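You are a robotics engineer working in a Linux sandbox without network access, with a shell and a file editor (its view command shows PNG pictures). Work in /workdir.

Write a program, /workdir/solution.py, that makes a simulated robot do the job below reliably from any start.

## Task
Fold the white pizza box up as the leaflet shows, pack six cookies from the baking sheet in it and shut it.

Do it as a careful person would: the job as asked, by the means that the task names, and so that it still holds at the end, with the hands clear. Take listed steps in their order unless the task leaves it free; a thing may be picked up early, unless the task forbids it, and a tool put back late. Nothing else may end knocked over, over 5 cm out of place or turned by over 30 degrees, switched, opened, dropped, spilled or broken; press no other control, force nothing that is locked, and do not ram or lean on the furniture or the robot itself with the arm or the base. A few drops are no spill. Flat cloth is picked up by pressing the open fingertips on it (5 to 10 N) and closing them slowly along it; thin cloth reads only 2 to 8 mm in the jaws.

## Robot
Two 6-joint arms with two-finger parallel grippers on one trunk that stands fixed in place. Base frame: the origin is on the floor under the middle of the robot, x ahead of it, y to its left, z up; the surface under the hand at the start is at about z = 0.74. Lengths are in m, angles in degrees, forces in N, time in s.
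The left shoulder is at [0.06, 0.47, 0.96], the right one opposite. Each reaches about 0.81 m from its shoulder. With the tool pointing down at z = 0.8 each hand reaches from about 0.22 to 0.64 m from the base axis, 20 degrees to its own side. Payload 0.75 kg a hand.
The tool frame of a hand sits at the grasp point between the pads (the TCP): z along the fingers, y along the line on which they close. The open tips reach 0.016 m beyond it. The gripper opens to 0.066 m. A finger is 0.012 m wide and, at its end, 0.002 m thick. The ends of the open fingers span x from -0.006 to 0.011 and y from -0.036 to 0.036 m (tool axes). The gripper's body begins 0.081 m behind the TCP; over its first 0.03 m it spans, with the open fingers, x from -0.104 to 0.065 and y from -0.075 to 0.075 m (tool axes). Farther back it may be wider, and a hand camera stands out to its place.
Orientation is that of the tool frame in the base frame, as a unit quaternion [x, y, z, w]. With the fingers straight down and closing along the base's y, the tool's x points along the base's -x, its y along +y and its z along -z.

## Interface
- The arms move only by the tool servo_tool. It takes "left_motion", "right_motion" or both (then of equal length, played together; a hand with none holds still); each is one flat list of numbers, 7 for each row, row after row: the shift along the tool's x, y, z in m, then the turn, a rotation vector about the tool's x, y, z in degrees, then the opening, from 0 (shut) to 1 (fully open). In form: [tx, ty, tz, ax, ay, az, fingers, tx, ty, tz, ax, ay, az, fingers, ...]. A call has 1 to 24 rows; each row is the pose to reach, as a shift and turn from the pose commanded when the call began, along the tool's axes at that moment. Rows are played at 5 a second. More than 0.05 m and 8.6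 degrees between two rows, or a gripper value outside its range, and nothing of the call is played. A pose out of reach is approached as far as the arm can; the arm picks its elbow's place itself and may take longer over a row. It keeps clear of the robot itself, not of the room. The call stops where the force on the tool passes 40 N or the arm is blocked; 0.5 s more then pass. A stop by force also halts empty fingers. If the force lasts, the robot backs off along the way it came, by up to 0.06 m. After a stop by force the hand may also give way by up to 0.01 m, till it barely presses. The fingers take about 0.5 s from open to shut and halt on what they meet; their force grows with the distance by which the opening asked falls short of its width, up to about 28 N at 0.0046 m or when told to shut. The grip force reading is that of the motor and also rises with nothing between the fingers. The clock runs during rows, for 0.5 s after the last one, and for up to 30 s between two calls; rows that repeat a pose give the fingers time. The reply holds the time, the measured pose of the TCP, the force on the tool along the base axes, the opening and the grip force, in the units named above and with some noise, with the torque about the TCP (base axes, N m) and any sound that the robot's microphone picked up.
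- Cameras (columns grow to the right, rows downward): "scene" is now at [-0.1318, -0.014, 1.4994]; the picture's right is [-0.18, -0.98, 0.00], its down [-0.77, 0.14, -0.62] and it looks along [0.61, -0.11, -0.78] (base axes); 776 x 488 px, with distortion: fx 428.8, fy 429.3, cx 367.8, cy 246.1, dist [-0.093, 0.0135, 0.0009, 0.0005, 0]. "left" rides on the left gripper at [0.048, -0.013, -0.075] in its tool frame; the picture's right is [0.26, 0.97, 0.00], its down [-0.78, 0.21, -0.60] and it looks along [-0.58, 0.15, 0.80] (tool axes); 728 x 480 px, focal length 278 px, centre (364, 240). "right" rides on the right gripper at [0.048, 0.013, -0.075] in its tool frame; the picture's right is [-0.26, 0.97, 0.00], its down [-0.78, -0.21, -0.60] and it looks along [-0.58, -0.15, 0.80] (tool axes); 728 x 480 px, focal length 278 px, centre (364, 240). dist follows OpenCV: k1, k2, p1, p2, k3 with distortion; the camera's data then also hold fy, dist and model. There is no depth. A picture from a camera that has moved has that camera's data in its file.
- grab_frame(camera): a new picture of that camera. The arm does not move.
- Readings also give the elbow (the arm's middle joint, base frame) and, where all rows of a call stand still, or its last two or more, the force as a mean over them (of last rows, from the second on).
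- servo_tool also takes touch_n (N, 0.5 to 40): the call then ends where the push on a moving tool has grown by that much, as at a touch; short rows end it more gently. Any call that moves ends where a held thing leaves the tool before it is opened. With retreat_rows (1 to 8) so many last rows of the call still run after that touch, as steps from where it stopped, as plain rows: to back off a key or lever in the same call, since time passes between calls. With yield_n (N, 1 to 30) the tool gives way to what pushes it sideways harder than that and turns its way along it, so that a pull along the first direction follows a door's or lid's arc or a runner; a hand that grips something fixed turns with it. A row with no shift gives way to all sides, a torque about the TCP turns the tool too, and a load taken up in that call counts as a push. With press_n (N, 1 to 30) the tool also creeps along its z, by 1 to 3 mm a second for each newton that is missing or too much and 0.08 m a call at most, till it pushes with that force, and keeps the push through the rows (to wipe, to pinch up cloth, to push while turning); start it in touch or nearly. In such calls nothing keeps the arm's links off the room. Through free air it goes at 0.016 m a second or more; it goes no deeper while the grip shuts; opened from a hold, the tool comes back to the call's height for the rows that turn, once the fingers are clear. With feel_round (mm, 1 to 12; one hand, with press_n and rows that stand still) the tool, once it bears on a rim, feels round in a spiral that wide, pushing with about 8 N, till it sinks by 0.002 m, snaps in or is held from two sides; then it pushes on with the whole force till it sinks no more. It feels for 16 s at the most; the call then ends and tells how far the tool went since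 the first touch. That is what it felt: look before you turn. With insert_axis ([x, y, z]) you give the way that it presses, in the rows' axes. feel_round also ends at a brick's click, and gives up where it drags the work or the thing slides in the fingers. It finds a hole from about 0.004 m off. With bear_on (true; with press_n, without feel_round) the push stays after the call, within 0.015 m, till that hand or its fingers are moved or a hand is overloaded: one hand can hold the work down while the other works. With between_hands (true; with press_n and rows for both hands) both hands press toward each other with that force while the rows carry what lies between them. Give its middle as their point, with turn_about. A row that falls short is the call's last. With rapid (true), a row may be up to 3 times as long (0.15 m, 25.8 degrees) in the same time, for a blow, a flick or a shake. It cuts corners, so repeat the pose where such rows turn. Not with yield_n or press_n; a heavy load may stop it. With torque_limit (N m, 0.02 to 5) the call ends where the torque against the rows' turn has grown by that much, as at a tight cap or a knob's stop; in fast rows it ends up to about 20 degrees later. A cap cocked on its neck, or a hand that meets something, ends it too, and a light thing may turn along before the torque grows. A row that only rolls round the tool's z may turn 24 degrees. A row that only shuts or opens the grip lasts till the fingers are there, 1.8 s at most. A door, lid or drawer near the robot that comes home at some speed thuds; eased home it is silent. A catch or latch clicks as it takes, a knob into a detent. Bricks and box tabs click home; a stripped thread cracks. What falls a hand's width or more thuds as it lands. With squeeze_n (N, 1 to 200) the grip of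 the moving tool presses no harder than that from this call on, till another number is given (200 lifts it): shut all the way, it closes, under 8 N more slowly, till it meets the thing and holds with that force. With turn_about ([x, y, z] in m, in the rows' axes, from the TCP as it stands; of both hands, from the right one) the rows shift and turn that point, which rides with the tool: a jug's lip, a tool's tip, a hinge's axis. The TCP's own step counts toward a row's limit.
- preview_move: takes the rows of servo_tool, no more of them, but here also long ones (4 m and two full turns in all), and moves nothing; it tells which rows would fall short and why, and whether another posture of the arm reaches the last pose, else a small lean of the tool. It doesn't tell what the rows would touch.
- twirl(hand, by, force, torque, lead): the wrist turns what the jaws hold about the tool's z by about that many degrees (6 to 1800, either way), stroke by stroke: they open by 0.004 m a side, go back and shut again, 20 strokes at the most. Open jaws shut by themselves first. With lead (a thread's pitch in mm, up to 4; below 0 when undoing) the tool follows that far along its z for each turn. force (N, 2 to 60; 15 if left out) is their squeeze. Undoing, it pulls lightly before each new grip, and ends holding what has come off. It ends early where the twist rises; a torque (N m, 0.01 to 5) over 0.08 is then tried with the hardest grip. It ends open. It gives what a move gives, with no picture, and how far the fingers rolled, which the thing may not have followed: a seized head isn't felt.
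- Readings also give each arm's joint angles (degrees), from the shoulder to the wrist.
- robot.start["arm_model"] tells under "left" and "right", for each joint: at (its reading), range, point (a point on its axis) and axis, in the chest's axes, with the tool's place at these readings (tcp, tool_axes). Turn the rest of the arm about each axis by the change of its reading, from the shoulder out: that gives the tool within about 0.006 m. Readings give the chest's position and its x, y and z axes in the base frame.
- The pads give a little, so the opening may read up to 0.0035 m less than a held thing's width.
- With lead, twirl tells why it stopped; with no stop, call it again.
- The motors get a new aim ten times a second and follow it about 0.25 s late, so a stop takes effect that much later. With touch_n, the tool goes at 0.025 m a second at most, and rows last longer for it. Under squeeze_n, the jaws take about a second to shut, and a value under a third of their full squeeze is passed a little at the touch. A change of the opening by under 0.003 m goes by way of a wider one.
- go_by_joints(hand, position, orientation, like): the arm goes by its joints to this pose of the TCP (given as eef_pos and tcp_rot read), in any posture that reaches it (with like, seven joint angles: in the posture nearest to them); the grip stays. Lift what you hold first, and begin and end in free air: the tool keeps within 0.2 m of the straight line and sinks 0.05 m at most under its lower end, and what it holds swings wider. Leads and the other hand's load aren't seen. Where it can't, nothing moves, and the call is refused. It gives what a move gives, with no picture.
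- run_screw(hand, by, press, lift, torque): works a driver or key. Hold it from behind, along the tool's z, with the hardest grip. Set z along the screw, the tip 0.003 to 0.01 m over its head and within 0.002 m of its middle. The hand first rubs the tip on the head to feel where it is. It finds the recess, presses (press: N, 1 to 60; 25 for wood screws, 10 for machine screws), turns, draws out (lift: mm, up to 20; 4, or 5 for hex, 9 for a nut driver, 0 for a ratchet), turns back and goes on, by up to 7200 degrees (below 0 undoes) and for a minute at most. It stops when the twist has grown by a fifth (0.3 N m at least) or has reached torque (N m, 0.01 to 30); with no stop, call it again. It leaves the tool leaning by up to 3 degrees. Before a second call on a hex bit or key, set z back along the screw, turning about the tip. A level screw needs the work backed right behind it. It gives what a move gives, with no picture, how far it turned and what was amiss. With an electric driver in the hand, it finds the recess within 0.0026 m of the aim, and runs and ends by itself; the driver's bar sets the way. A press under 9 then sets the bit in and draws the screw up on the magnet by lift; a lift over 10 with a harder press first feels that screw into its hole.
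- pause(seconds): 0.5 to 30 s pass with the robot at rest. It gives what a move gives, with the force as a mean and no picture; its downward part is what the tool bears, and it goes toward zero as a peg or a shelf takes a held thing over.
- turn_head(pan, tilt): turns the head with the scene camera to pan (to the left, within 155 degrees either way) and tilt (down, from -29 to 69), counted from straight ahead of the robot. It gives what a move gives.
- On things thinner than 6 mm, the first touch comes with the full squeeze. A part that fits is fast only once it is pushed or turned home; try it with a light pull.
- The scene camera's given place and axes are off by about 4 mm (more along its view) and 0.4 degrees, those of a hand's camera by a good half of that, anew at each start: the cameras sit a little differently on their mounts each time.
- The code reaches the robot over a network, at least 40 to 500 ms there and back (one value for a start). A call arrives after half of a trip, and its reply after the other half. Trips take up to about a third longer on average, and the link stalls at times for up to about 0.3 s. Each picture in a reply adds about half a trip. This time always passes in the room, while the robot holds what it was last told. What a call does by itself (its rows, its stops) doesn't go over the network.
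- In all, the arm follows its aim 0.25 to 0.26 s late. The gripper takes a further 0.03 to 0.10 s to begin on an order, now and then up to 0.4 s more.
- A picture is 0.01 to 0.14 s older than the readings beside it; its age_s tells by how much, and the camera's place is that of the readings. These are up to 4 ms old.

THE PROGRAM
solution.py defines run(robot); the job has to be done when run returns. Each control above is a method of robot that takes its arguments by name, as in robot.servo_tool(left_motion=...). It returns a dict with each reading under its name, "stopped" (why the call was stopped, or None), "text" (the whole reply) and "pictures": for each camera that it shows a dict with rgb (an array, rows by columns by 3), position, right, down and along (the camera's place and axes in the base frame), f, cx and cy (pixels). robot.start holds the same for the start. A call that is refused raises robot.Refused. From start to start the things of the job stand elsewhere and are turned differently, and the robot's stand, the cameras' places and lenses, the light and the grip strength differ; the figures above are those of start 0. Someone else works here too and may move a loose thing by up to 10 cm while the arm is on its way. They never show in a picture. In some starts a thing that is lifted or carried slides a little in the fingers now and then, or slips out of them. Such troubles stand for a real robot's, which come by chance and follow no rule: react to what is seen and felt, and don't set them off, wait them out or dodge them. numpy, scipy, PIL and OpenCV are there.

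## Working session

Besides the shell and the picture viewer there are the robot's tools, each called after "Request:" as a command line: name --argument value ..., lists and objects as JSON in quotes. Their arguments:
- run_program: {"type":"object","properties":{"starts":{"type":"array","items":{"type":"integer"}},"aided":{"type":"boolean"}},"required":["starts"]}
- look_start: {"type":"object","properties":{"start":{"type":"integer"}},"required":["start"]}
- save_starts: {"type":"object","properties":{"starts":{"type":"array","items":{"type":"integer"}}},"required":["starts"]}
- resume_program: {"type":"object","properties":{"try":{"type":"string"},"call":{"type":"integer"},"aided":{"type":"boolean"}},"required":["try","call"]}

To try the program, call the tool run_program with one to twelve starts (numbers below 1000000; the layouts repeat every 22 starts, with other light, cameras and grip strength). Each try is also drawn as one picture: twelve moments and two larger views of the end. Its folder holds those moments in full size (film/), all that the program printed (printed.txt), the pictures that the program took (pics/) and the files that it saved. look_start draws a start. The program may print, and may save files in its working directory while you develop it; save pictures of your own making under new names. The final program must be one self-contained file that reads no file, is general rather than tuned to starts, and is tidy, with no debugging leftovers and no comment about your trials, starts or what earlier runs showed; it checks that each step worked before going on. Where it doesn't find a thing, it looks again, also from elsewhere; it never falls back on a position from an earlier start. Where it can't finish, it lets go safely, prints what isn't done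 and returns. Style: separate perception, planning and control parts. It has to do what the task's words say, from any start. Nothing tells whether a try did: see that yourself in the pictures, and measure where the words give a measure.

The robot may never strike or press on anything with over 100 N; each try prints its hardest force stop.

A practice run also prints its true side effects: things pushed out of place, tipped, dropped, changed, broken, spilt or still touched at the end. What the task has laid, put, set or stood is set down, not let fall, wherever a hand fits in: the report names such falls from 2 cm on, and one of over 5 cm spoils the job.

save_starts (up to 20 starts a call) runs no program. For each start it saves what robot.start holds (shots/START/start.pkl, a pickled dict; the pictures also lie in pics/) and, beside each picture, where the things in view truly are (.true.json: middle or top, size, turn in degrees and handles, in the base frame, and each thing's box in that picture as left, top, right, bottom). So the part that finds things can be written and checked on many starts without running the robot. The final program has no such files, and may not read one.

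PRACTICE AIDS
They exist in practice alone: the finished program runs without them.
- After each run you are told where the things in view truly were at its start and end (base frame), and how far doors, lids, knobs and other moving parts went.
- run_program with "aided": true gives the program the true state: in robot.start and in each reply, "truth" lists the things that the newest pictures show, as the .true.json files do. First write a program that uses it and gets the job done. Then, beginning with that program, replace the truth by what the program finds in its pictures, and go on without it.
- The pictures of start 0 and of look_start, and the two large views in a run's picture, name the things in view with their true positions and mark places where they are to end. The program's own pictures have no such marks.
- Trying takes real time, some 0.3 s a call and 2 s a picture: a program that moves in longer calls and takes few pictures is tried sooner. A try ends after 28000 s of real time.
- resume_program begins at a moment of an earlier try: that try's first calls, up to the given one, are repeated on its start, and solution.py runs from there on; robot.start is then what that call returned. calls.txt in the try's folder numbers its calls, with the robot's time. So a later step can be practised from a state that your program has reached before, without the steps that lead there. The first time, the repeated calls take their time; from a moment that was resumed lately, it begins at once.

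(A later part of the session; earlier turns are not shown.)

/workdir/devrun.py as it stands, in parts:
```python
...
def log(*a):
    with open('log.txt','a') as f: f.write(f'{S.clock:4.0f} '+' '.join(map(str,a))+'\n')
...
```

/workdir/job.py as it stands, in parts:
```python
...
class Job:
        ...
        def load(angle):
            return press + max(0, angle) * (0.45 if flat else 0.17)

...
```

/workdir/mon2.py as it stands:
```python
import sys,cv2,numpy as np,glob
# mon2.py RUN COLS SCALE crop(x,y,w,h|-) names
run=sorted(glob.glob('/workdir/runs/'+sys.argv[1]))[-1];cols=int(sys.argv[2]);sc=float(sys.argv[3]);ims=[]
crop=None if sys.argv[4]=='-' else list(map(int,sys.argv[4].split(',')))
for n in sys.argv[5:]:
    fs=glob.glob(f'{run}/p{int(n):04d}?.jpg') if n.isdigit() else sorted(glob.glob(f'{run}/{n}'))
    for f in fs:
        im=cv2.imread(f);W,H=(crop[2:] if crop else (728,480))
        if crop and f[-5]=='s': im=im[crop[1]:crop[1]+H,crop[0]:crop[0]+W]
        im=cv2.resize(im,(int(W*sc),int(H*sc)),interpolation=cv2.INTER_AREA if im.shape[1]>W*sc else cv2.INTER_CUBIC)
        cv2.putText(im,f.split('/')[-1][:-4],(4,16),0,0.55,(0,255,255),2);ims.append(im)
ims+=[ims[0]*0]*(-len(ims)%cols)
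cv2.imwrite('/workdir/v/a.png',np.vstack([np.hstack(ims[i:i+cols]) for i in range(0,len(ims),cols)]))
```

Request:
run_program --starts '[14,12,4,21,0,1,2,3]' --aided true

```text
start 14: the program ran to its end; ended at 621 s after 429 calls; force stops 0; side effects: none; picture: runs/061_start14/film.png
truly, at the start (base frame, m): white pizza box middle [0.366, -0.183, 0.741], turned 149.0 degrees; cookie middle [0.462, 0.171, 0.753], turned -24.0 degrees; white pizza box inside top [0.365, -0.185, 0.743], turned 149.0 degrees; cookie middle [0.304, 0.261, 0.753], turned 86.0 degrees; cookie middle [0.467, 0.251, 0.753], turned -74.0 degrees; cookie middle [0.38, 0.176, 0.753], turned -124.0 degrees; cookie middle [0.298, 0.182, 0.753], turned 136.0 degrees; cookie middle [0.386, 0.256, 0.753], turned -174.0 degrees; white pizza box right side middle [0.263, -0.12, 0.741], turned to 0.0 degrees (shut 90.0, open 0.0); white pizza box right front ear middle [0.33, -0.011, 0.741], turned to 0.0 degrees (shut 90.0, open 0.0); white pizza box front wall middle [0.431, -0.076, 0.741], turned to -0.0 degrees (shut 90.0, open 0.0); white pizza box wall top middle [0.446, -0.052, 0.741], turned to -0.0 degrees (shut 90.0, open 0.0); white pizza box inner wall middle [0.46, -0.029, 0.741], turned to 0.0 degrees (shut 90.0, open 0.0); stand pillar middle [0.516, 0.352, 0.789], turned -90.0 degrees; white pizza box back wall middle [0.3, -0.29, 0.741], turned to -0.0 degrees (shut 90.0, open 0.0); stand pillar middle [0.568, 0.352, 0.789], turned -90.0 degrees
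truly, at the end (base frame, m): white pizza box middle [0.408, -0.175, 0.741], turned 146.0 degrees; cookie middle [0.462, 0.171, 0.753], turned -24.0 degrees; white pizza box inside top [0.407, -0.176, 0.743], turned 146.0 degrees; cookie middle [0.304, 0.261, 0.753], turned 86.0 degrees; cookie middle [0.467, 0.251, 0.753], turned -74.0 degrees; cookie middle [0.38, 0.176, 0.753], turned -124.0 degrees; cookie middle [0.298, 0.182, 0.753], turned 136.0 degrees; cookie middle [0.386, 0.256, 0.753], turned -174.0 degrees; white pizza box left lid wing middle [0.363, -0.444, 0.742], turned to 0.1 degrees (shut 90.0, open 0.0); white pizza box lid middle [0.272, -0.38, 0.742], turned to -0.0 degrees (shut 90.0, open 0.0); white pizza box lid flap middle [0.208, -0.477, 0.741], turned to 0.0 degrees (shut 90.0, open 0.0); white pizza box right lid wing middle [0.178, -0.322, 0.742], turned to 0.1 degrees (shut 90.0, open 0.0); white pizza box back wall middle [0.339, -0.28, 0.742], turned to 0.0 degrees (shut 90.0, open 0.0); white pizza box left back ear middle [0.439, -0.346, 0.742], turned to 0.2 degrees (shut 90.0, open 0.0); stand pillar middle [0.516, 0.352, 0.789], turned -90.0 degrees; pink ice cream ball middle [0.526, 0.44, 0.771], turned -20.0 degrees
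truly, parts that move: white pizza box right side turns from 90 (shut) to 0 (open) degrees: 0 at the start, 0 to 12.2 on the way, 1.1 at the end; white pizza box right front ear turns from 90 (shut) to 0 (open) degrees: 0 at the start, 0 to 0 on the way, 0 at the end; white pizza box front wall turns from 90 (shut) to 0 (open) degrees: -0 at the start, -0.1 to 0.2 on the way, 0 at the end; white pizza box wall top turns from 90 (shut) to 0 (open) degrees: -0 at the start, -0 to 0.3 on the way, 0.2 at the end; white pizza box inner wall turns from 90 (shut) to 0 (open) degrees: 0 at the start, 0 to 0 on the way, -0 at the end; white pizza box back wall turns from 90 (shut) to 0 (open) degrees: -0 at the start, -0 to 0.1 on the way, 0 at the end; white pizza box left side turns from 90 (shut) to 0 (open) degrees: 0 at the start, 0 to 13.2 on the way, 0.6 at the end; white pizza box left front ear turns from 90 (shut) to 0 (open) degrees: -0 at the start, -0 to 0.1 on the way, -0 at the end
Done: the box is folded, packed with six cookies and shut.

start 12: the program ran to its end; ended at 772 s after 448 calls; force stops 0; side effects: none; picture: runs/061_start12/film.png
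truly, at the start (base frame, m): white pizza box middle [0.399, -0.096, 0.741], turned -178.0 degrees; cookie middle [0.349, 0.362, 0.753], turned 68.0 degrees; white pizza box inside top [0.399, -0.097, 0.743], turned -178.0 degrees; cookie middle [0.375, 0.284, 0.753], turned 168.0 degrees; cookie middle [0.425, 0.387, 0.753], turned 18.0 degrees; cookie middle [0.401, 0.207, 0.753], turned -92.0 degrees; cookie middle [0.451, 0.31, 0.753], turned 118.0 degrees; cookie middle [0.477, 0.232, 0.753], turned -142.0 degrees; white pizza box right front ear middle [0.274, 0.028, 0.741], turned to -0.0 degrees (shut 90.0, open 0.0); white pizza box front wall middle [0.395, 0.03, 0.741], turned to -0.0 degrees (shut 90.0, open 0.0); white pizza box wall top middle [0.394, 0.057, 0.741], turned to -0.0 degrees (shut 90.0, open 0.0); white pizza box right side middle [0.278, -0.099, 0.741], turned to 0.0 degrees (shut 90.0, open 0.0); white pizza box inner wall middle [0.393, 0.084, 0.741], turned to 0.0 degrees (shut 90.0, open 0.0); white pizza box left front ear middle [0.515, 0.035, 0.741], turned to -0.0 degrees (shut 90.0, open 0.0); white pizza box right back ear middle [0.282, -0.225, 0.741], turned to 0.0 degrees (shut 90.0, open 0.0); white pizza box left side middle [0.519, -0.092, 0.741], turned to 0.0 degrees (shut 90.0, open 0.0)
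truly, at the end (base frame, m): white pizza box middle [0.432, -0.087, 0.741], turned 179.0 degrees; cookie middle [0.349, 0.362, 0.753], turned 68.0 degrees; white pizza box inside top [0.432, -0.089, 0.743], turned 179.0 degrees; cookie middle [0.375, 0.284, 0.753], turned 168.0 degrees; cookie middle [0.425, 0.387, 0.753], turned 18.0 degrees; cookie middle [0.401, 0.207, 0.753], turned -92.0 degrees; cookie middle [0.451, 0.31, 0.753], turned 118.0 degrees; cookie middle [0.477, 0.232, 0.753], turned -142.0 degrees; white pizza box right lid wing middle [0.317, -0.335, 0.742], turned to 0.1 degrees (shut 90.0, open 0.0); white pizza box lid flap middle [0.426, -0.45, 0.741], turned to -0.0 degrees (shut 90.0, open 0.0); white pizza box lid middle [0.428, -0.334, 0.741], turned to 0.0 degrees (shut 90.0, open 0.0); purple t-shirt middle [0.389, -0.657, 0.771]; baking sheet middle [0.413, 0.297, 0.742], turned -162.0 degrees; stand pillar middle [0.566, 0.402, 0.789], turned -90.0 degrees; white pizza box right back ear middle [0.309, -0.211, 0.742], turned to 0.5 degrees (shut 90.0, open 0.0); pink ice cream ball middle [0.576, 0.49, 0.771], turned -20.0 degrees
truly, parts that move: white pizza box right front ear turns from 90 (shut) to 0 (open) degrees: -0 at the start, -0 to 0.3 on the way, 0.3 at the end; white pizza box front wall turns from 90 (shut) to 0 (open) degrees: -0 at the start, -0 to 0.5 on the way, 0 at the end; white pizza box wall top turns from 90 (shut) to 0 (open) degrees: -0 at the start, -0 to 0.3 on the way, 0.1 at the end; white pizza box right side turns from 90 (shut) to 0 (open) degrees: 0 at the start, 0 to 13.2 on the way, 0.1 at the end; white pizza box inner wall turns from 90 (shut) to 0 (open) degrees: 0 at the start, 0 to 0 on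 the way, -0 at the end; white pizza box left front ear turns from 90 (shut) to 0 (open) degrees: -0 at the start, -0 to 0.4 on the way, 0.3 at the end; white pizza box right back ear turns from 90 (shut) to 0 (open) degrees: 0 at the start, 0 to 0.5 on the way, 0.5 at the end; white pizza box left side turns from 90 (shut) to 0 (open) degrees: 0 at the start, 0 to 13.6 on the way, 0.3 at the end
Done: the box is folded, packed with six cookies and shut.

start 4: the program ran to its end; ended at 646 s after 449 calls; force stops 2, the hardest at 40 N; side effects: none; picture: runs/061_start4/film.png
truly, at the start (base frame, m): white pizza box middle [0.381, -0.119, 0.741], turned 179.0 degrees; cookie middle [0.47, 0.293, 0.753], turned -70.0 degrees; white pizza box inside top [0.381, -0.121, 0.743], turned 179.0 degrees; cookie middle [0.306, 0.292, 0.753], turned 90.0 degrees; cookie middle [0.307, 0.212, 0.753], turned 140.0 degrees; cookie middle [0.388, 0.293, 0.753], turned -170.0 degrees; cookie middle [0.471, 0.213, 0.753], turned -20.0 degrees; cookie middle [0.389, 0.213, 0.753], turned -120.0 degrees; stand pillar middle [0.466, 0.402, 0.789], turned -90.0 degrees; stand pillar middle [0.518, 0.402, 0.789], turned -90.0 degrees; baking sheet middle [0.389, 0.253, 0.742], turned -90.0 degrees; wafer roll middle [0.566, 0.402, 0.783], turned -90.0 degrees; pink ice cream ball middle [0.476, 0.49, 0.771], turned -20.0 degrees; wafer roll middle [0.602, 0.402, 0.783], turned -90.0 degrees; purple ice cream ball middle [0.546, 0.49, 0.771], turned 120.0 degrees; white pizza box right front ear middle [0.263, 0.011, 0.741], turned to -0.0 degrees (shut 90.0, open 0.0)
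truly, at the end (base frame, m): white pizza box middle [0.421, -0.088, 0.741], turned 175.0 degrees; cookie middle [0.47, 0.293, 0.753], turned -70.0 degrees; white pizza box inside top [0.421, -0.09, 0.743], turned 175.0 degrees; cookie middle [0.306, 0.292, 0.753], turned 90.0 degrees; cookie middle [0.307, 0.212, 0.753], turned 140.0 degrees; cookie middle [0.388, 0.293, 0.753], turned -170.0 degrees; cookie middle [0.471, 0.213, 0.753], turned -20.0 degrees; cookie middle [0.389, 0.213, 0.753], turned -120.0 degrees; white pizza box lid flap middle [0.393, -0.45, 0.741], turned to 0.0 degrees (shut 90.0, open 0.0); stand pillar middle [0.466, 0.402, 0.789], turned -90.0 degrees; white pizza box right lid wing middle [0.291, -0.328, 0.742], turned to 0.2 degrees (shut 90.0, open 0.0); pink ice cream ball middle [0.476, 0.49, 0.771], turned -20.0 degrees; purple t-shirt middle [0.289, -0.657, 0.771]; white pizza box lid middle [0.402, -0.334, 0.742], turned to -0.0 degrees (shut 90.0, open 0.0); stand pillar middle [0.518, 0.402, 0.789], turned -90.0 degrees; baking sheet middle [0.389, 0.253, 0.742], turned -90.0 degrees
truly, parts that move: white pizza box right front ear turns from 90 (shut) to 0 (open) degrees: -0 at the start, -0 to 0.4 on the way, 0.3 at the end; white pizza box right side turns from 90 (shut) to 0 (open) degrees: 0 at the start, 0 to 12.9 on the way, 0.8 at the end; white pizza box front wall turns from 90 (shut) to 0 (open) degrees: -0 at the start, -0.1 to 0.4 on the way, 0 at the end; white pizza box lid flap turns from 90 (shut) to 0 (open) degrees: 0 at the start, 0 to 0 on the way, 0 at the end; white pizza box right lid wing turns from 90 (shut) to 0 (open) degrees: 0 at the start, 0 to 0.2 on the way, 0.2 at the end; white pizza box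 lid turns from 90 (shut) to 0 (open) degrees: 0 at the start, 0 to 0 on the way, -0 at the end; white pizza box left lid wing turns from 90 (shut) to 0 (open) degrees: 0 at the start, 0 to 0.1 on the way, 0.1 at the end; white pizza box back wall turns from 90 (shut) to 0 (open) degrees: -0 at the start, -0 to 0.1 on the way, 0 at the end
Done: the box is folded, packed with six cookies and shut.

start 21: the program ran to its end; ended at 612 s after 460 calls; force stops 0; side effects: none; picture: runs/061_start21/film.png
truly, at the start (base frame, m): white pizza box middle [0.382, -0.201, 0.741], turned 147.0 degrees; cookie middle [0.334, 0.082, 0.753], turned -91.0 degrees; white pizza box inside top [0.381, -0.203, 0.743], turned 147.0 degrees; cookie middle [0.383, 0.185, 0.753], turned 119.0 degrees; cookie middle [0.356, 0.263, 0.753], turned 19.0 degrees; cookie middle [0.28, 0.236, 0.753], turned 69.0 degrees; cookie middle [0.307, 0.159, 0.753], turned 169.0 degrees; cookie middle [0.41, 0.108, 0.753], turned -141.0 degrees; baking sheet middle [0.345, 0.172, 0.742], turned -161.0 degrees; stand pillar middle [0.516, 0.302, 0.789], turned -90.0 degrees; stand pillar middle [0.568, 0.302, 0.789], turned -90.0 degrees; white pizza box right side middle [0.28, -0.136, 0.741], turned to 0.0 degrees (shut 90.0, open 0.0); white pizza box right front ear middle [0.349, -0.029, 0.741], turned to -0.0 degrees (shut 90.0, open 0.0); white pizza box front wall middle [0.45, -0.095, 0.741], turned to -0.0 degrees (shut 90.0, open 0.0); white pizza box wall top middle [0.464, -0.072, 0.741], turned to -0.0 degrees (shut 90.0, open 0.0); pink ice cream ball middle [0.526, 0.39, 0.771], turned -20.0 degrees
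truly, at the end (base frame, m): white pizza box middle [0.437, -0.204, 0.741], turned 149.0 degrees; cookie middle [0.334, 0.082, 0.753], turned -91.0 degrees; white pizza box inside top [0.436, -0.205, 0.743], turned 149.0 degrees; cookie middle [0.383, 0.185, 0.753], turned 119.0 degrees; cookie middle [0.356, 0.263, 0.753], turned 19.0 degrees; cookie middle [0.28, 0.236, 0.753], turned 69.0 degrees; cookie middle [0.307, 0.159, 0.753], turned 169.0 degrees; cookie middle [0.41, 0.108, 0.753], turned -141.0 degrees; white pizza box lid middle [0.312, -0.416, 0.741], turned to -0.0 degrees (shut 90.0, open 0.0); white pizza box lid flap middle [0.253, -0.516, 0.742], turned to 0.0 degrees (shut 90.0, open 0.0); white pizza box left lid wing middle [0.406, -0.475, 0.742], turned to 0.1 degrees (shut 90.0, open 0.0); white pizza box right lid wing middle [0.214, -0.362, 0.742], turned to 0.1 degrees (shut 90.0, open 0.0); white pizza box back wall middle [0.373, -0.312, 0.742], turned to 0.0 degrees (shut 90.0, open 0.0); white pizza box left back ear middle [0.477, -0.373, 0.742], turned to 0.2 degrees (shut 90.0, open 0.0); white pizza box right back ear middle [0.269, -0.25, 0.742], turned to 0.2 degrees (shut 90.0, open 0.0); pink ice cream ball middle [0.526, 0.39, 0.771], turned -20.0 degrees
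truly, parts that move: white pizza box right side turns from 90 (shut) to 0 (open) degrees: 0 at the start, 0 to 13 on the way, 0.9 at the end; white pizza box right front ear turns from 90 (shut) to 0 (open) degrees: -0 at the start, -0 to 0.2 on the way, 0.2 at the end; white pizza box front wall turns from 90 (shut) to 0 (open) degrees: -0 at the start, -0.1 to 0.3 on the way, 0.1 at the end; white pizza box wall top turns from 90 (shut) to 0 (open) degrees: -0 at the start, -0 to 0.3 on the way, 0.2 at the end; white pizza box inner wall turns from 90 (shut) to 0 (open) degrees: 0 at the start, 0 to 0 on the way, -0 at the end; white pizza box right back ear turns from 90 (shut) to 0 (open) degrees: 0 at the start, 0 to 0.3 on the way, 0.2 at the end; white pizza box left lid wing turns from 90 (shut) to 0 (open) degrees: 0 at the start, 0 to 0.1 on the way, 0.1 at the end; white pizza box lid turns from 90 (shut) to 0 (open) degrees: -0 at the start, -0 to -0 on the way, -0 at the end
Done: the box is folded, packed with six cookies and shut.

start 0: the program ran to its end; ended at 657 s after 474 calls; force stops 1, the hardest at 40 N; side effects: none; picture: runs/061_start0/film.png
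truly, at the start (base frame, m): white pizza box middle [0.443, -0.223, 0.741], turned -161.0 degrees; cookie middle [0.407, 0.16, 0.753], turned -161.0 degrees; white pizza box inside top [0.443, -0.225, 0.743], turned -161.0 degrees; cookie middle [0.338, 0.068, 0.753], turned 149.0 degrees; cookie middle [0.489, 0.172, 0.753], turned -61.0 degrees; cookie middle [0.501, 0.093, 0.753], turned -11.0 degrees; cookie middle [0.419, 0.081, 0.753], turned -111.0 degrees; cookie middle [0.326, 0.148, 0.753], turned 99.0 degrees; white pizza box right front ear middle [0.288, -0.142, 0.741], turned to -0.0 degrees (shut 90.0, open 0.0); white pizza box front wall middle [0.402, -0.104, 0.741], turned to -0.0 degrees (shut 90.0, open 0.0); white pizza box wall top middle [0.393, -0.078, 0.741], turned to -0.0 degrees (shut 90.0, open 0.0); white pizza box inner wall middle [0.385, -0.053, 0.741], turned to 0.0 degrees (shut 90.0, open 0.0); white pizza box right side middle [0.329, -0.262, 0.741], turned to 0.0 degrees (shut 90.0, open 0.0); baking sheet middle [0.413, 0.12, 0.742], turned -81.0 degrees; white pizza box left front ear middle [0.516, -0.064, 0.741], turned to -0.0 degrees (shut 90.0, open 0.0); white pizza box left side middle [0.557, -0.184, 0.741], turned to 0.0 degrees (shut 90.0, open 0.0)
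truly, at the end (base frame, m): white pizza box middle [0.475, -0.211, 0.741], turned -167.0 degrees; cookie middle [0.407, 0.16, 0.753], turned -161.0 degrees; white pizza box inside top [0.476, -0.213, 0.743], turned -167.0 degrees; cookie middle [0.338, 0.068, 0.753], turned 149.0 degrees; cookie middle [0.489, 0.172, 0.753], turned -61.0 degrees; cookie middle [0.501, 0.093, 0.753], turned -11.0 degrees; cookie middle [0.419, 0.081, 0.753], turned -111.0 degrees; cookie middle [0.326, 0.148, 0.753], turned 99.0 degrees; white pizza box right back ear middle [0.387, -0.361, 0.742], turned to 0.3 degrees (shut 90.0, open 0.0); white pizza box right lid wing middle [0.425, -0.48, 0.742], turned to 0.1 degrees (shut 90.0, open 0.0); white pizza box right side middle [0.358, -0.24, 0.742], turned to 0.6 degrees (shut 90.0, open 0.0); white pizza box lid middle [0.533, -0.451, 0.741], turned to 0.0 degrees (shut 90.0, open 0.0); white pizza box back wall middle [0.505, -0.334, 0.741], turned to -0.0 degrees (shut 90.0, open 0.0); pink ice cream ball middle [0.576, 0.39, 0.771], turned -20.0 degrees; stand pillar middle [0.566, 0.302, 0.789], turned -90.0 degrees; white pizza box lid flap middle [0.56, -0.564, 0.741], turned to -0.0 degrees (shut 90.0, open 0.0)
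truly, parts that move: white pizza box right front ear turns from 90 (shut) to 0 (open) degrees: -0 at the start, -0 to 0.4 on the way, 0.2 at the end; white pizza box front wall turns from 90 (shut) to 0 (open) degrees: -0 at the start, -0.1 to 0.6 on the way, 0.1 at the end; white pizza box wall top turns from 90 (shut) to 0 (open) degrees: -0 at the start, -0 to 0.4 on the way, 0.2 at the end; white pizza box inner wall turns from 90 (shut) to 0 (open) degrees: 0 at the start, 0 to 0 on the way, -0 at the end; white pizza box right side turns from 90 (shut) to 0 (open) degrees: 0 at the start, 0 to 14 on the way, 0.6 at the end; white pizza box left front ear turns from 90 (shut) to 0 (open) degrees: -0 at the start, -0 to 0.2 on the way, 0.2 at the end; white pizza box left side turns from 90 (shut) to 0 (open) degrees: 0 at the start, 0 to 13.8 on the way, 0.2 at the end; white pizza box right back ear turns from 90 (shut) to 0 (open) degrees: 0 at the start, 0 to 0.3 on the way, 0.3 at the end
Done: the box is folded, packed with six cookies and shut.

start 1: the program ran to its end; ended at 618 s after 426 calls; force stops 0; side effects: none; picture: runs/061_start1/film.png
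truly, at the start (base frame, m): white pizza box middle [0.322, -0.074, 0.741], turned 158.0 degrees; cookie middle [0.317, 0.225, 0.753], turned 114.0 degrees; white pizza box inside top [0.322, -0.076, 0.743], turned 158.0 degrees; cookie middle [0.481, 0.237, 0.753], turned -86.0 degrees; cookie middle [0.393, 0.311, 0.753], turned 64.0 degrees; cookie middle [0.475, 0.317, 0.753], turned -36.0 degrees; cookie middle [0.399, 0.231, 0.753], turned 14.0 degrees; cookie middle [0.311, 0.305, 0.753], turned 164.0 degrees; white pizza box front wall middle [0.369, 0.043, 0.741], turned to -0.0 degrees (shut 90.0, open 0.0); white pizza box wall top middle [0.379, 0.068, 0.741], turned to -0.0 degrees (shut 90.0, open 0.0); white pizza box left side middle [0.434, -0.119, 0.741], turned to 0.0 degrees (shut 90.0, open 0.0); white pizza box inner wall middle [0.389, 0.093, 0.741], turned to 0.0 degrees (shut 90.0, open 0.0); white pizza box left front ear middle [0.481, -0.001, 0.741], turned to -0.0 degrees (shut 90.0, open 0.0); white pizza box right side middle [0.21, -0.029, 0.741], turned to 0.0 degrees (shut 90.0, open 0.0); white pizza box right front ear middle [0.258, 0.089, 0.741], turned to -0.0 degrees (shut 90.0, open 0.0); stand pillar middle [0.466, 0.402, 0.789], turned -90.0 degrees
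truly, at the end (base frame, m): white pizza box middle [0.393, -0.096, 0.741], turned 160.0 degrees; cookie middle [0.317, 0.225, 0.753], turned 114.0 degrees; white pizza box inside top [0.393, -0.097, 0.743], turned 160.0 degrees; cookie middle [0.481, 0.237, 0.753], turned -86.0 degrees; cookie middle [0.393, 0.311, 0.753], turned 64.0 degrees; cookie middle [0.475, 0.317, 0.753], turned -36.0 degrees; cookie middle [0.399, 0.231, 0.753], turned 14.0 degrees; cookie middle [0.311, 0.305, 0.753], turned 164.0 degrees; white pizza box lid flap middle [0.272, -0.437, 0.741], turned to 0.0 degrees (shut 90.0, open 0.0); stand pillar middle [0.466, 0.402, 0.789], turned -90.0 degrees; white pizza box lid middle [0.311, -0.327, 0.742], turned to -0.0 degrees (shut 90.0, open 0.0); white pizza box left lid wing middle [0.414, -0.368, 0.742], turned to 0.1 degrees (shut 90.0, open 0.0); pink ice cream ball middle [0.476, 0.49, 0.771], turned -20.0 degrees; purple t-shirt middle [0.289, -0.657, 0.771]; white pizza box right lid wing middle [0.205, -0.293, 0.742], turned to 0.1 degrees (shut 90.0, open 0.0); stand pillar middle [0.518, 0.402, 0.789], turned -90.0 degrees
truly, parts that move: white pizza box front wall turns from 90 (shut) to 0 (open) degrees: -0 at the start, -0.1 to 0.2 on the way, 0 at the end; white pizza box wall top turns from 90 (shut) to 0 (open) degrees: -0 at the start, -0 to 0.4 on the way, 0.2 at the end; white pizza box left side turns from 90 (shut) to 0 (open) degrees: 0 at the start, 0 to 12.3 on the way, 0.1 at the end; white pizza box inner wall turns from 90 (shut) to 0 (open) degrees: 0 at the start, 0 to 0 on the way, -0 at the end; white pizza box left front ear turns from 90 (shut) to 0 (open) degrees: -0 at the start, -0.8 to 0.5 on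 the way, 0.2 at the end; white pizza box right side turns from 90 (shut) to 0 (open) degrees: 0 at the start, 0 to 13 on the way, 0.1 at the end; white pizza box right front ear turns from 90 (shut) to 0 (open) degrees: -0 at the start, -0 to -0 on the way, 0 at the end; white pizza box lid flap turns from 90 (shut) to 0 (open) degrees: 0 at the start, 0 to 0 on the way, 0 at the end
Done: the box is folded, packed with six cookies and shut.

start 2: the program ran to its end; ended at 598 s after 440 calls; force stops 0; side effects: none; picture: runs/061_start2/film.png
truly, at the start (base frame, m): white pizza box middle [0.307, -0.201, 0.741], turned 152.0 degrees; cookie middle [0.506, 0.218, 0.753], turned -34.0 degrees; white pizza box inside top [0.307, -0.202, 0.743], turned 152.0 degrees; cookie middle [0.425, 0.21, 0.753], turned 66.0 degrees; cookie middle [0.515, 0.139, 0.753], turned -84.0 degrees; cookie middle [0.433, 0.13, 0.753], turned 16.0 degrees; cookie middle [0.343, 0.201, 0.753], turned 166.0 degrees; cookie middle [0.352, 0.122, 0.753], turned 116.0 degrees; stand pillar middle [0.466, 0.352, 0.789], turned -90.0 degrees; white pizza box front wall middle [0.367, -0.09, 0.741], turned to -0.0 degrees (shut 90.0, open 0.0); baking sheet middle [0.429, 0.17, 0.742], turned 96.0 degrees; white pizza box wall top middle [0.38, -0.066, 0.741], turned to -0.0 degrees (shut 90.0, open 0.0); stand pillar middle [0.518, 0.352, 0.789], turned -90.0 degrees; white pizza box inner wall middle [0.393, -0.042, 0.741], turned to 0.0 degrees (shut 90.0, open 0.0); white pizza box right front ear middle [0.261, -0.031, 0.741], turned to 0.0 degrees (shut 90.0, open 0.0); wafer roll middle [0.566, 0.352, 0.783], turned -90.0 degrees
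truly, at the end (base frame, m): white pizza box middle [0.381, -0.188, 0.741], turned 155.0 degrees; cookie middle [0.506, 0.218, 0.753], turned -34.0 degrees; white pizza box inside top [0.38, -0.189, 0.743], turned 155.0 degrees; cookie middle [0.425, 0.21, 0.753], turned 66.0 degrees; cookie middle [0.515, 0.139, 0.753], turned -84.0 degrees; cookie middle [0.433, 0.13, 0.753], turned 16.0 degrees; cookie middle [0.343, 0.201, 0.753], turned 166.0 degrees; cookie middle [0.352, 0.122, 0.753], turned 116.0 degrees; white pizza box lid middle [0.275, -0.41, 0.741], turned to 0.0 degrees (shut 90.0, open 0.0); white pizza box left lid wing middle [0.374, -0.461, 0.742], turned to 0.0 degrees (shut 90.0, open 0.0); white pizza box lid flap middle [0.226, -0.515, 0.741], turned to 0.0 degrees (shut 90.0, open 0.0); stand pillar middle [0.466, 0.352, 0.789], turned -90.0 degrees; pink ice cream ball middle [0.476, 0.44, 0.771], turned -20.0 degrees; white pizza box back wall middle [0.327, -0.301, 0.741], turned to -0.0 degrees (shut 90.0, open 0.0); white pizza box right lid wing middle [0.174, -0.366, 0.742], turned to 0.1 degrees (shut 90.0, open 0.0); white pizza box left back ear middle [0.436, -0.352, 0.742], turned to 0.3 degrees (shut 90.0, open 0.0)
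truly, parts that move: white pizza box front wall turns from 90 (shut) to 0 (open) degrees: -0 at the start, -0.1 to 0.2 on the way, 0 at the end; white pizza box wall top turns from 90 (shut) to 0 (open) degrees: -0 at the start, -0 to 0.4 on the way, 0.2 at the end; white pizza box inner wall turns from 90 (shut) to 0 (open) degrees: 0 at the start, 0 to 0 on the way, -0 at the end; white pizza box right front ear turns from 90 (shut) to 0 (open) degrees: 0 at the start, 0 to 0.1 on the way, 0.1 at the end; white pizza box left front ear turns from 90 (shut) to 0 (open) degrees: -0 at the start, -0.1 to 0.3 on the way, 0 at the end; white pizza box right side turns from 90 (shut) to 0 (open) degrees: 0 at the start, 0 to 12.8 on the way, 0.3 at the end; white pizza box left lid wing turns from 90 (shut) to 0 (open) degrees: 0 at the start, 0 to 0.1 on the way, 0 at the end; white pizza box lid turns from 90 (shut) to 0 (open) degrees: -0 at the start, -0.1 to -0 on the way, 0 at the end
Done: the box is folded, packed with six cookies and shut.

start 3: the program ran to its end; ended at 622 s after 420 calls; force stops 0; side effects: none; picture: runs/061_start3/film.png
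truly, at the start (base frame, m): white pizza box middle [0.334, -0.065, 0.741], turned 143.0 degrees; cookie middle [0.42, 0.314, 0.753], turned 52.0 degrees; white pizza box inside top [0.333, -0.066, 0.743], turned 143.0 degrees; cookie middle [0.408, 0.235, 0.753], turned 2.0 degrees; cookie middle [0.339, 0.326, 0.753], turned 152.0 degrees; cookie middle [0.327, 0.247, 0.753], turned 102.0 degrees; cookie middle [0.501, 0.302, 0.753], turned -48.0 degrees; cookie middle [0.489, 0.223, 0.753], turned -98.0 degrees; white pizza box right side middle [0.238, 0.008, 0.741], turned to 0.0 degrees (shut 90.0, open 0.0); white pizza box right front ear middle [0.314, 0.11, 0.741], turned to 0.0 degrees (shut 90.0, open 0.0); white pizza box front wall middle [0.41, 0.036, 0.741], turned to -0.0 degrees (shut 90.0, open 0.0); white pizza box wall top middle [0.426, 0.058, 0.741], turned to -0.0 degrees (shut 90.0, open 0.0); white pizza box inner wall middle [0.442, 0.08, 0.741], turned to 0.0 degrees (shut 90.0, open 0.0); white pizza box back wall middle [0.259, -0.165, 0.741], turned to -0.0 degrees (shut 90.0, open 0.0); stand pillar middle [0.466, 0.452, 0.789], turned -90.0 degrees; white pizza box left side middle [0.431, -0.137, 0.741], turned to 0.0 degrees (shut 90.0, open 0.0)
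truly, at the end (base frame, m): white pizza box middle [0.345, -0.043, 0.741], turned 145.0 degrees; cookie middle [0.42, 0.314, 0.753], turned 52.0 degrees; white pizza box inside top [0.344, -0.044, 0.743], turned 145.0 degrees; cookie middle [0.408, 0.235, 0.753], turned 2.0 degrees; cookie middle [0.339, 0.326, 0.753], turned 152.0 degrees; cookie middle [0.327, 0.247, 0.753], turned 102.0 degrees; cookie middle [0.501, 0.302, 0.753], turned -48.0 degrees; cookie middle [0.489, 0.223, 0.753], turned -98.0 degrees; purple t-shirt middle [0.289, -0.607, 0.771]; stand pillar middle [0.466, 0.452, 0.789], turned -90.0 degrees; white pizza box left lid wing middle [0.291, -0.31, 0.742], turned to 0.0 degrees (shut 90.0, open 0.0); pink ice cream ball middle [0.476, 0.54, 0.771], turned -20.0 degrees; stand pillar middle [0.518, 0.452, 0.789], turned -90.0 degrees; white pizza box lid flap middle [0.135, -0.338, 0.741], turned to -0.0 degrees (shut 90.0, open 0.0); baking sheet middle [0.414, 0.274, 0.742], turned 82.0 degrees; white pizza box lid middle [0.202, -0.243, 0.742], turned to -0.0 degrees (shut 90.0, open 0.0)
truly, parts that move: white pizza box right side turns from 90 (shut) to 0 (open) degrees: 0 at the start, 0 to 12.5 on the way, 0.1 at the end; white pizza box right front ear turns from 90 (shut) to 0 (open) degrees: 0 at the start, 0 to 0 on the way, 0 at the end; white pizza box front wall turns from 90 (shut) to 0 (open) degrees: -0 at the start, -0 to 0.1 on the way, 0 at the end; white pizza box wall top turns from 90 (shut) to 0 (open) degrees: -0 at the start, -0 to 0.2 on the way, 0.1 at the end; white pizza box inner wall turns from 90 (shut) to 0 (open) degrees: 0 at the start, 0 to 0 on the way, -0 at the end; white pizza box back wall turns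 from 90 (shut) to 0 (open) degrees: -0 at the start, -0 to 0.2 on the way, 0 at the end; white pizza box left side turns from 90 (shut) to 0 (open) degrees: 0 at the start, 0 to 13 on the way, 0.1 at the end; white pizza box left lid wing turns from 90 (shut) to 0 (open) degrees: 0 at the start, 0 to 0 on the way, 0 at the end
Done: the box is folded, packed with six cookies and shut.
```

```bash
cd /workdir; cat > t34.py <<'E'
import glob,sys,re,collections
R=collections.defaultdict(list)
for f in sorted(glob.glob(f'runs/{sys.argv[1]}_start*/log.txt')):
    for l in open(f):
        if ' X ' in l: w=l.split();R[int(w[3]),w[2]].append('--' if w[4]=='99' else w[4])
for k in sorted(R): print(k,' '.join(f'{x:>3}' for x in R[k]))
E
python3 t34.py 061; grep " X " runs/061_start14/log.txt | cut -c1-130 | head -14
```

```text
(0, 'ls')   2  --   6 4.5 4.5   3 4.5 4.5
(0, 'rs')   2 4.5 4.5 4.5 4.5   3 4.5 4.5
(1, 'ls') 4.5  --  --  --  --   3  -- 4.5
(1, 'rs')   2   6  --   6   8   3  -- 4.5
(2, 'ls')   2   2 4.5   3   2   2 4.5 4.5
(2, 'rs')   2   2   2   2 4.5   2 4.5
(3, 'ls') 4.5  --  -- 4.5  14  --
(3, 'rs') 4.5 4.5 4.5 4.5  --   3   6 4.5
(4, 'ls')   2  -- 4.5   2 4.5   3 4.5  10
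(4, 'rs')   2 4.5 4.5 4.5   2   3 4.5   2
(5, 'ls')   2 4.5 4.5 4.5 4.5   3 4.5 4.5
(5, 'rs')   2  -- 4.5 4.5   2   2 4.5   2
(6, 'ls')   2  --  --  --  --  --  --  --
(6, 'rs')   2  --  10  --   2   3  --   2
(7, 'ls')   2  10  --  --  --  --  --   2
(7, 'rs')   2  --  14   6   2   3  10   2
(8, 'ls')   2  10  14  --  --   6  --   2
(8, 'rs')   2   8  --   8   3   2  -- 4.5
(9, 'ls')  --   6 4.5  --  --  --  --  10
(9, 'rs')  --  --  --  --  --  --  --  --
(10, 'ls') 4.5 4.5  14 4.5 4.5   3 4.5  10
(10, 'rs')   2 4.5   2 4.5   2   2 4.5 4.5
(11, 'ls') 4.5  -- 4.5 4.5  --   3 4.5 4.5
(11, 'rs')   2 4.5 4.5 4.5 4.5   3 4.5 4.5
 126 X ls 10 4.5 a12.0 w53.9 t-2.5 [6 6 20] 53.5g10 53.5g10 53.5g7 53.5g6 34.2g0
 149 X ls 11 4.5 a12.0 w61.1 t-2.4 [2 -1 29] 60.8g12 60.8g7 60.8g6 60.8g7 43.4g0
 173 X ls 0 4.5 a12.4 w61.9 t-2.5 [4 1 23] 61.2g10 61.2g10 61.3g7 61.3g7 45.8g0
 189 X ls 1 99 a0.2 w62.8 t-2.5 [4 0 22] 
 214 X ls 2 3 a12.2 w55.5 t-2.6 [8 9 16] 55.2g11 55.2g9 55.2g6 55.2g6 55.3g4 35.8g0
 229 X ls 3 99 a0.6 w62.3 t-1.1 [5 4 23] 
 257 X rs 10 4.5 a11.4 w51.2 t-2.5 [2 3 25] 50.8g12 50.7g7 50.7g7 50.7g7 31.9g0
 281 X rs 11 4.5 a11.8 w60.0 t-2.6 [0 2 22] 59.5g10 59.5g10 59.5g7 59.5g7 42.2g0
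 304 X rs 0 4.5 a11.8 w58.7 t-2.5 [3 6 21] 58.5g12 58.2g7 58.2g7 58.2g7 38.9g0
 323 X rs 1 6 a12.1 w59.1 t-2.2 [2 -0 23] 58.5g8 40.5g0
 348 X rs 2 2 a11.5 w50.6 t-2.9 [3 8 23] 49.9g11 49.9g10 49.9g7 49.9g7 49.9g3 49.9g3
 370 X rs 3 4.5 a9.2 w59.6 t-1.3 [1 1 23] 59.1g12 59.1g6 59.1g7 59.1g6 44.5g0
 399 X ls 4 2 a12.8 w62.4 t-2.4 [4 2 23] 61.2g10 61.2g9 61.2g7 61.2g6 61.2g3 61.2g3
 422 X ls 5 4.5 a12.8 w63.1 t-2.2 [3 2 20] 62.5g12 63.1g7 63.1g7 63.1g7 44.6g0
```

```bash
cd /workdir; python3 mon2.py 059_start12 3 0.62 - 535 540 543 546 465 471; python3 - <<'E'
import pickle,glob
for s,ns in ((12,(459,522,537,561,576)),(21,(299,328)),(0,(279,)),(4,(310,))):
  for n in ns:
    t=pickle.load(open(f'/workdir/runs/059_start{s}/k{n:04d}.pkl','rb'))['truth'];print(s,n,{k:round(v['now']) for k,v in t.items() if k in('rfe','lfe','rs','ls','fw','wt','iw')})
E
```

```text
12 459 {'ls': 92, 'iw': 1, 'wt': 1, 'fw': 44, 'rfe': 96, 'lfe': 93}
12 522 {}
12 537 {'ls': 92, 'wt': 52, 'iw': 59, 'rfe': 88, 'fw': 52, 'rs': 81}
12 561 {}
12 576 {'ls': 92, 'iw': 60, 'wt': 47, 'rfe': 83, 'fw': 42, 'rs': 80}
21 299 {'ls': 92, 'iw': 1, 'wt': 1, 'fw': 42, 'rfe': 95, 'lfe': 96}
21 328 {'rfe': 90, 'iw': 120, 'fw': 91, 'wt': 59, 'ls': 92, 'rs': 88}
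0 279 {'ls': 92, 'iw': 1, 'wt': 1, 'fw': 43, 'rfe': 94, 'lfe': 94}
4 310 {'rs': 92, 'iw': 1, 'wt': 1, 'fw': 43, 'rfe': 95, 'lfe': 94}
```

View /workdir/v/a.png

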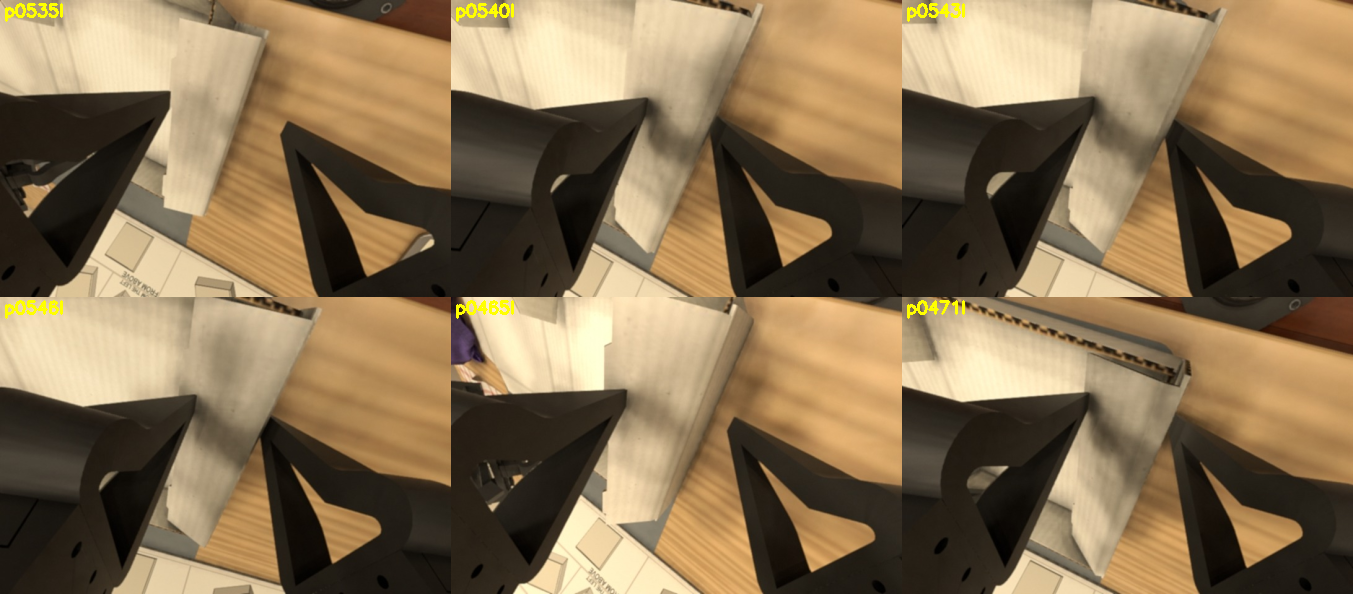

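```bash
cd /workdir && for s in 0 4 9 10 12 21; do grep -h "look#" runs/059_start$s/log.txt | grep -o "[lr][fb]e=[0-9]*/[0-9]*" | head -5 | tr '\n' ' '; echo; done
```

```text
lbe=83/85 rbe=84/87 lfe=95/95 rfe=93/94 rfe=94/90 
lbe=83/85 rbe=83/86 lfe=95/94 rfe=97/96 rfe=94/90 
lfe=0/4 lbe=83/85 rbe=84/86 lfe=98/97 rfe=92/93 
lbe=85/87 rbe=90/93 lfe=95/95 rfe=95/95 rfe=100/87 
lbe=85/87 rbe=83/86 lfe=94/94 rfe=98/96 rfe=100/88 
lbe=84/87 rbe=85/88 lfe=97/96 rfe=97/96 rfe=95/90 
```

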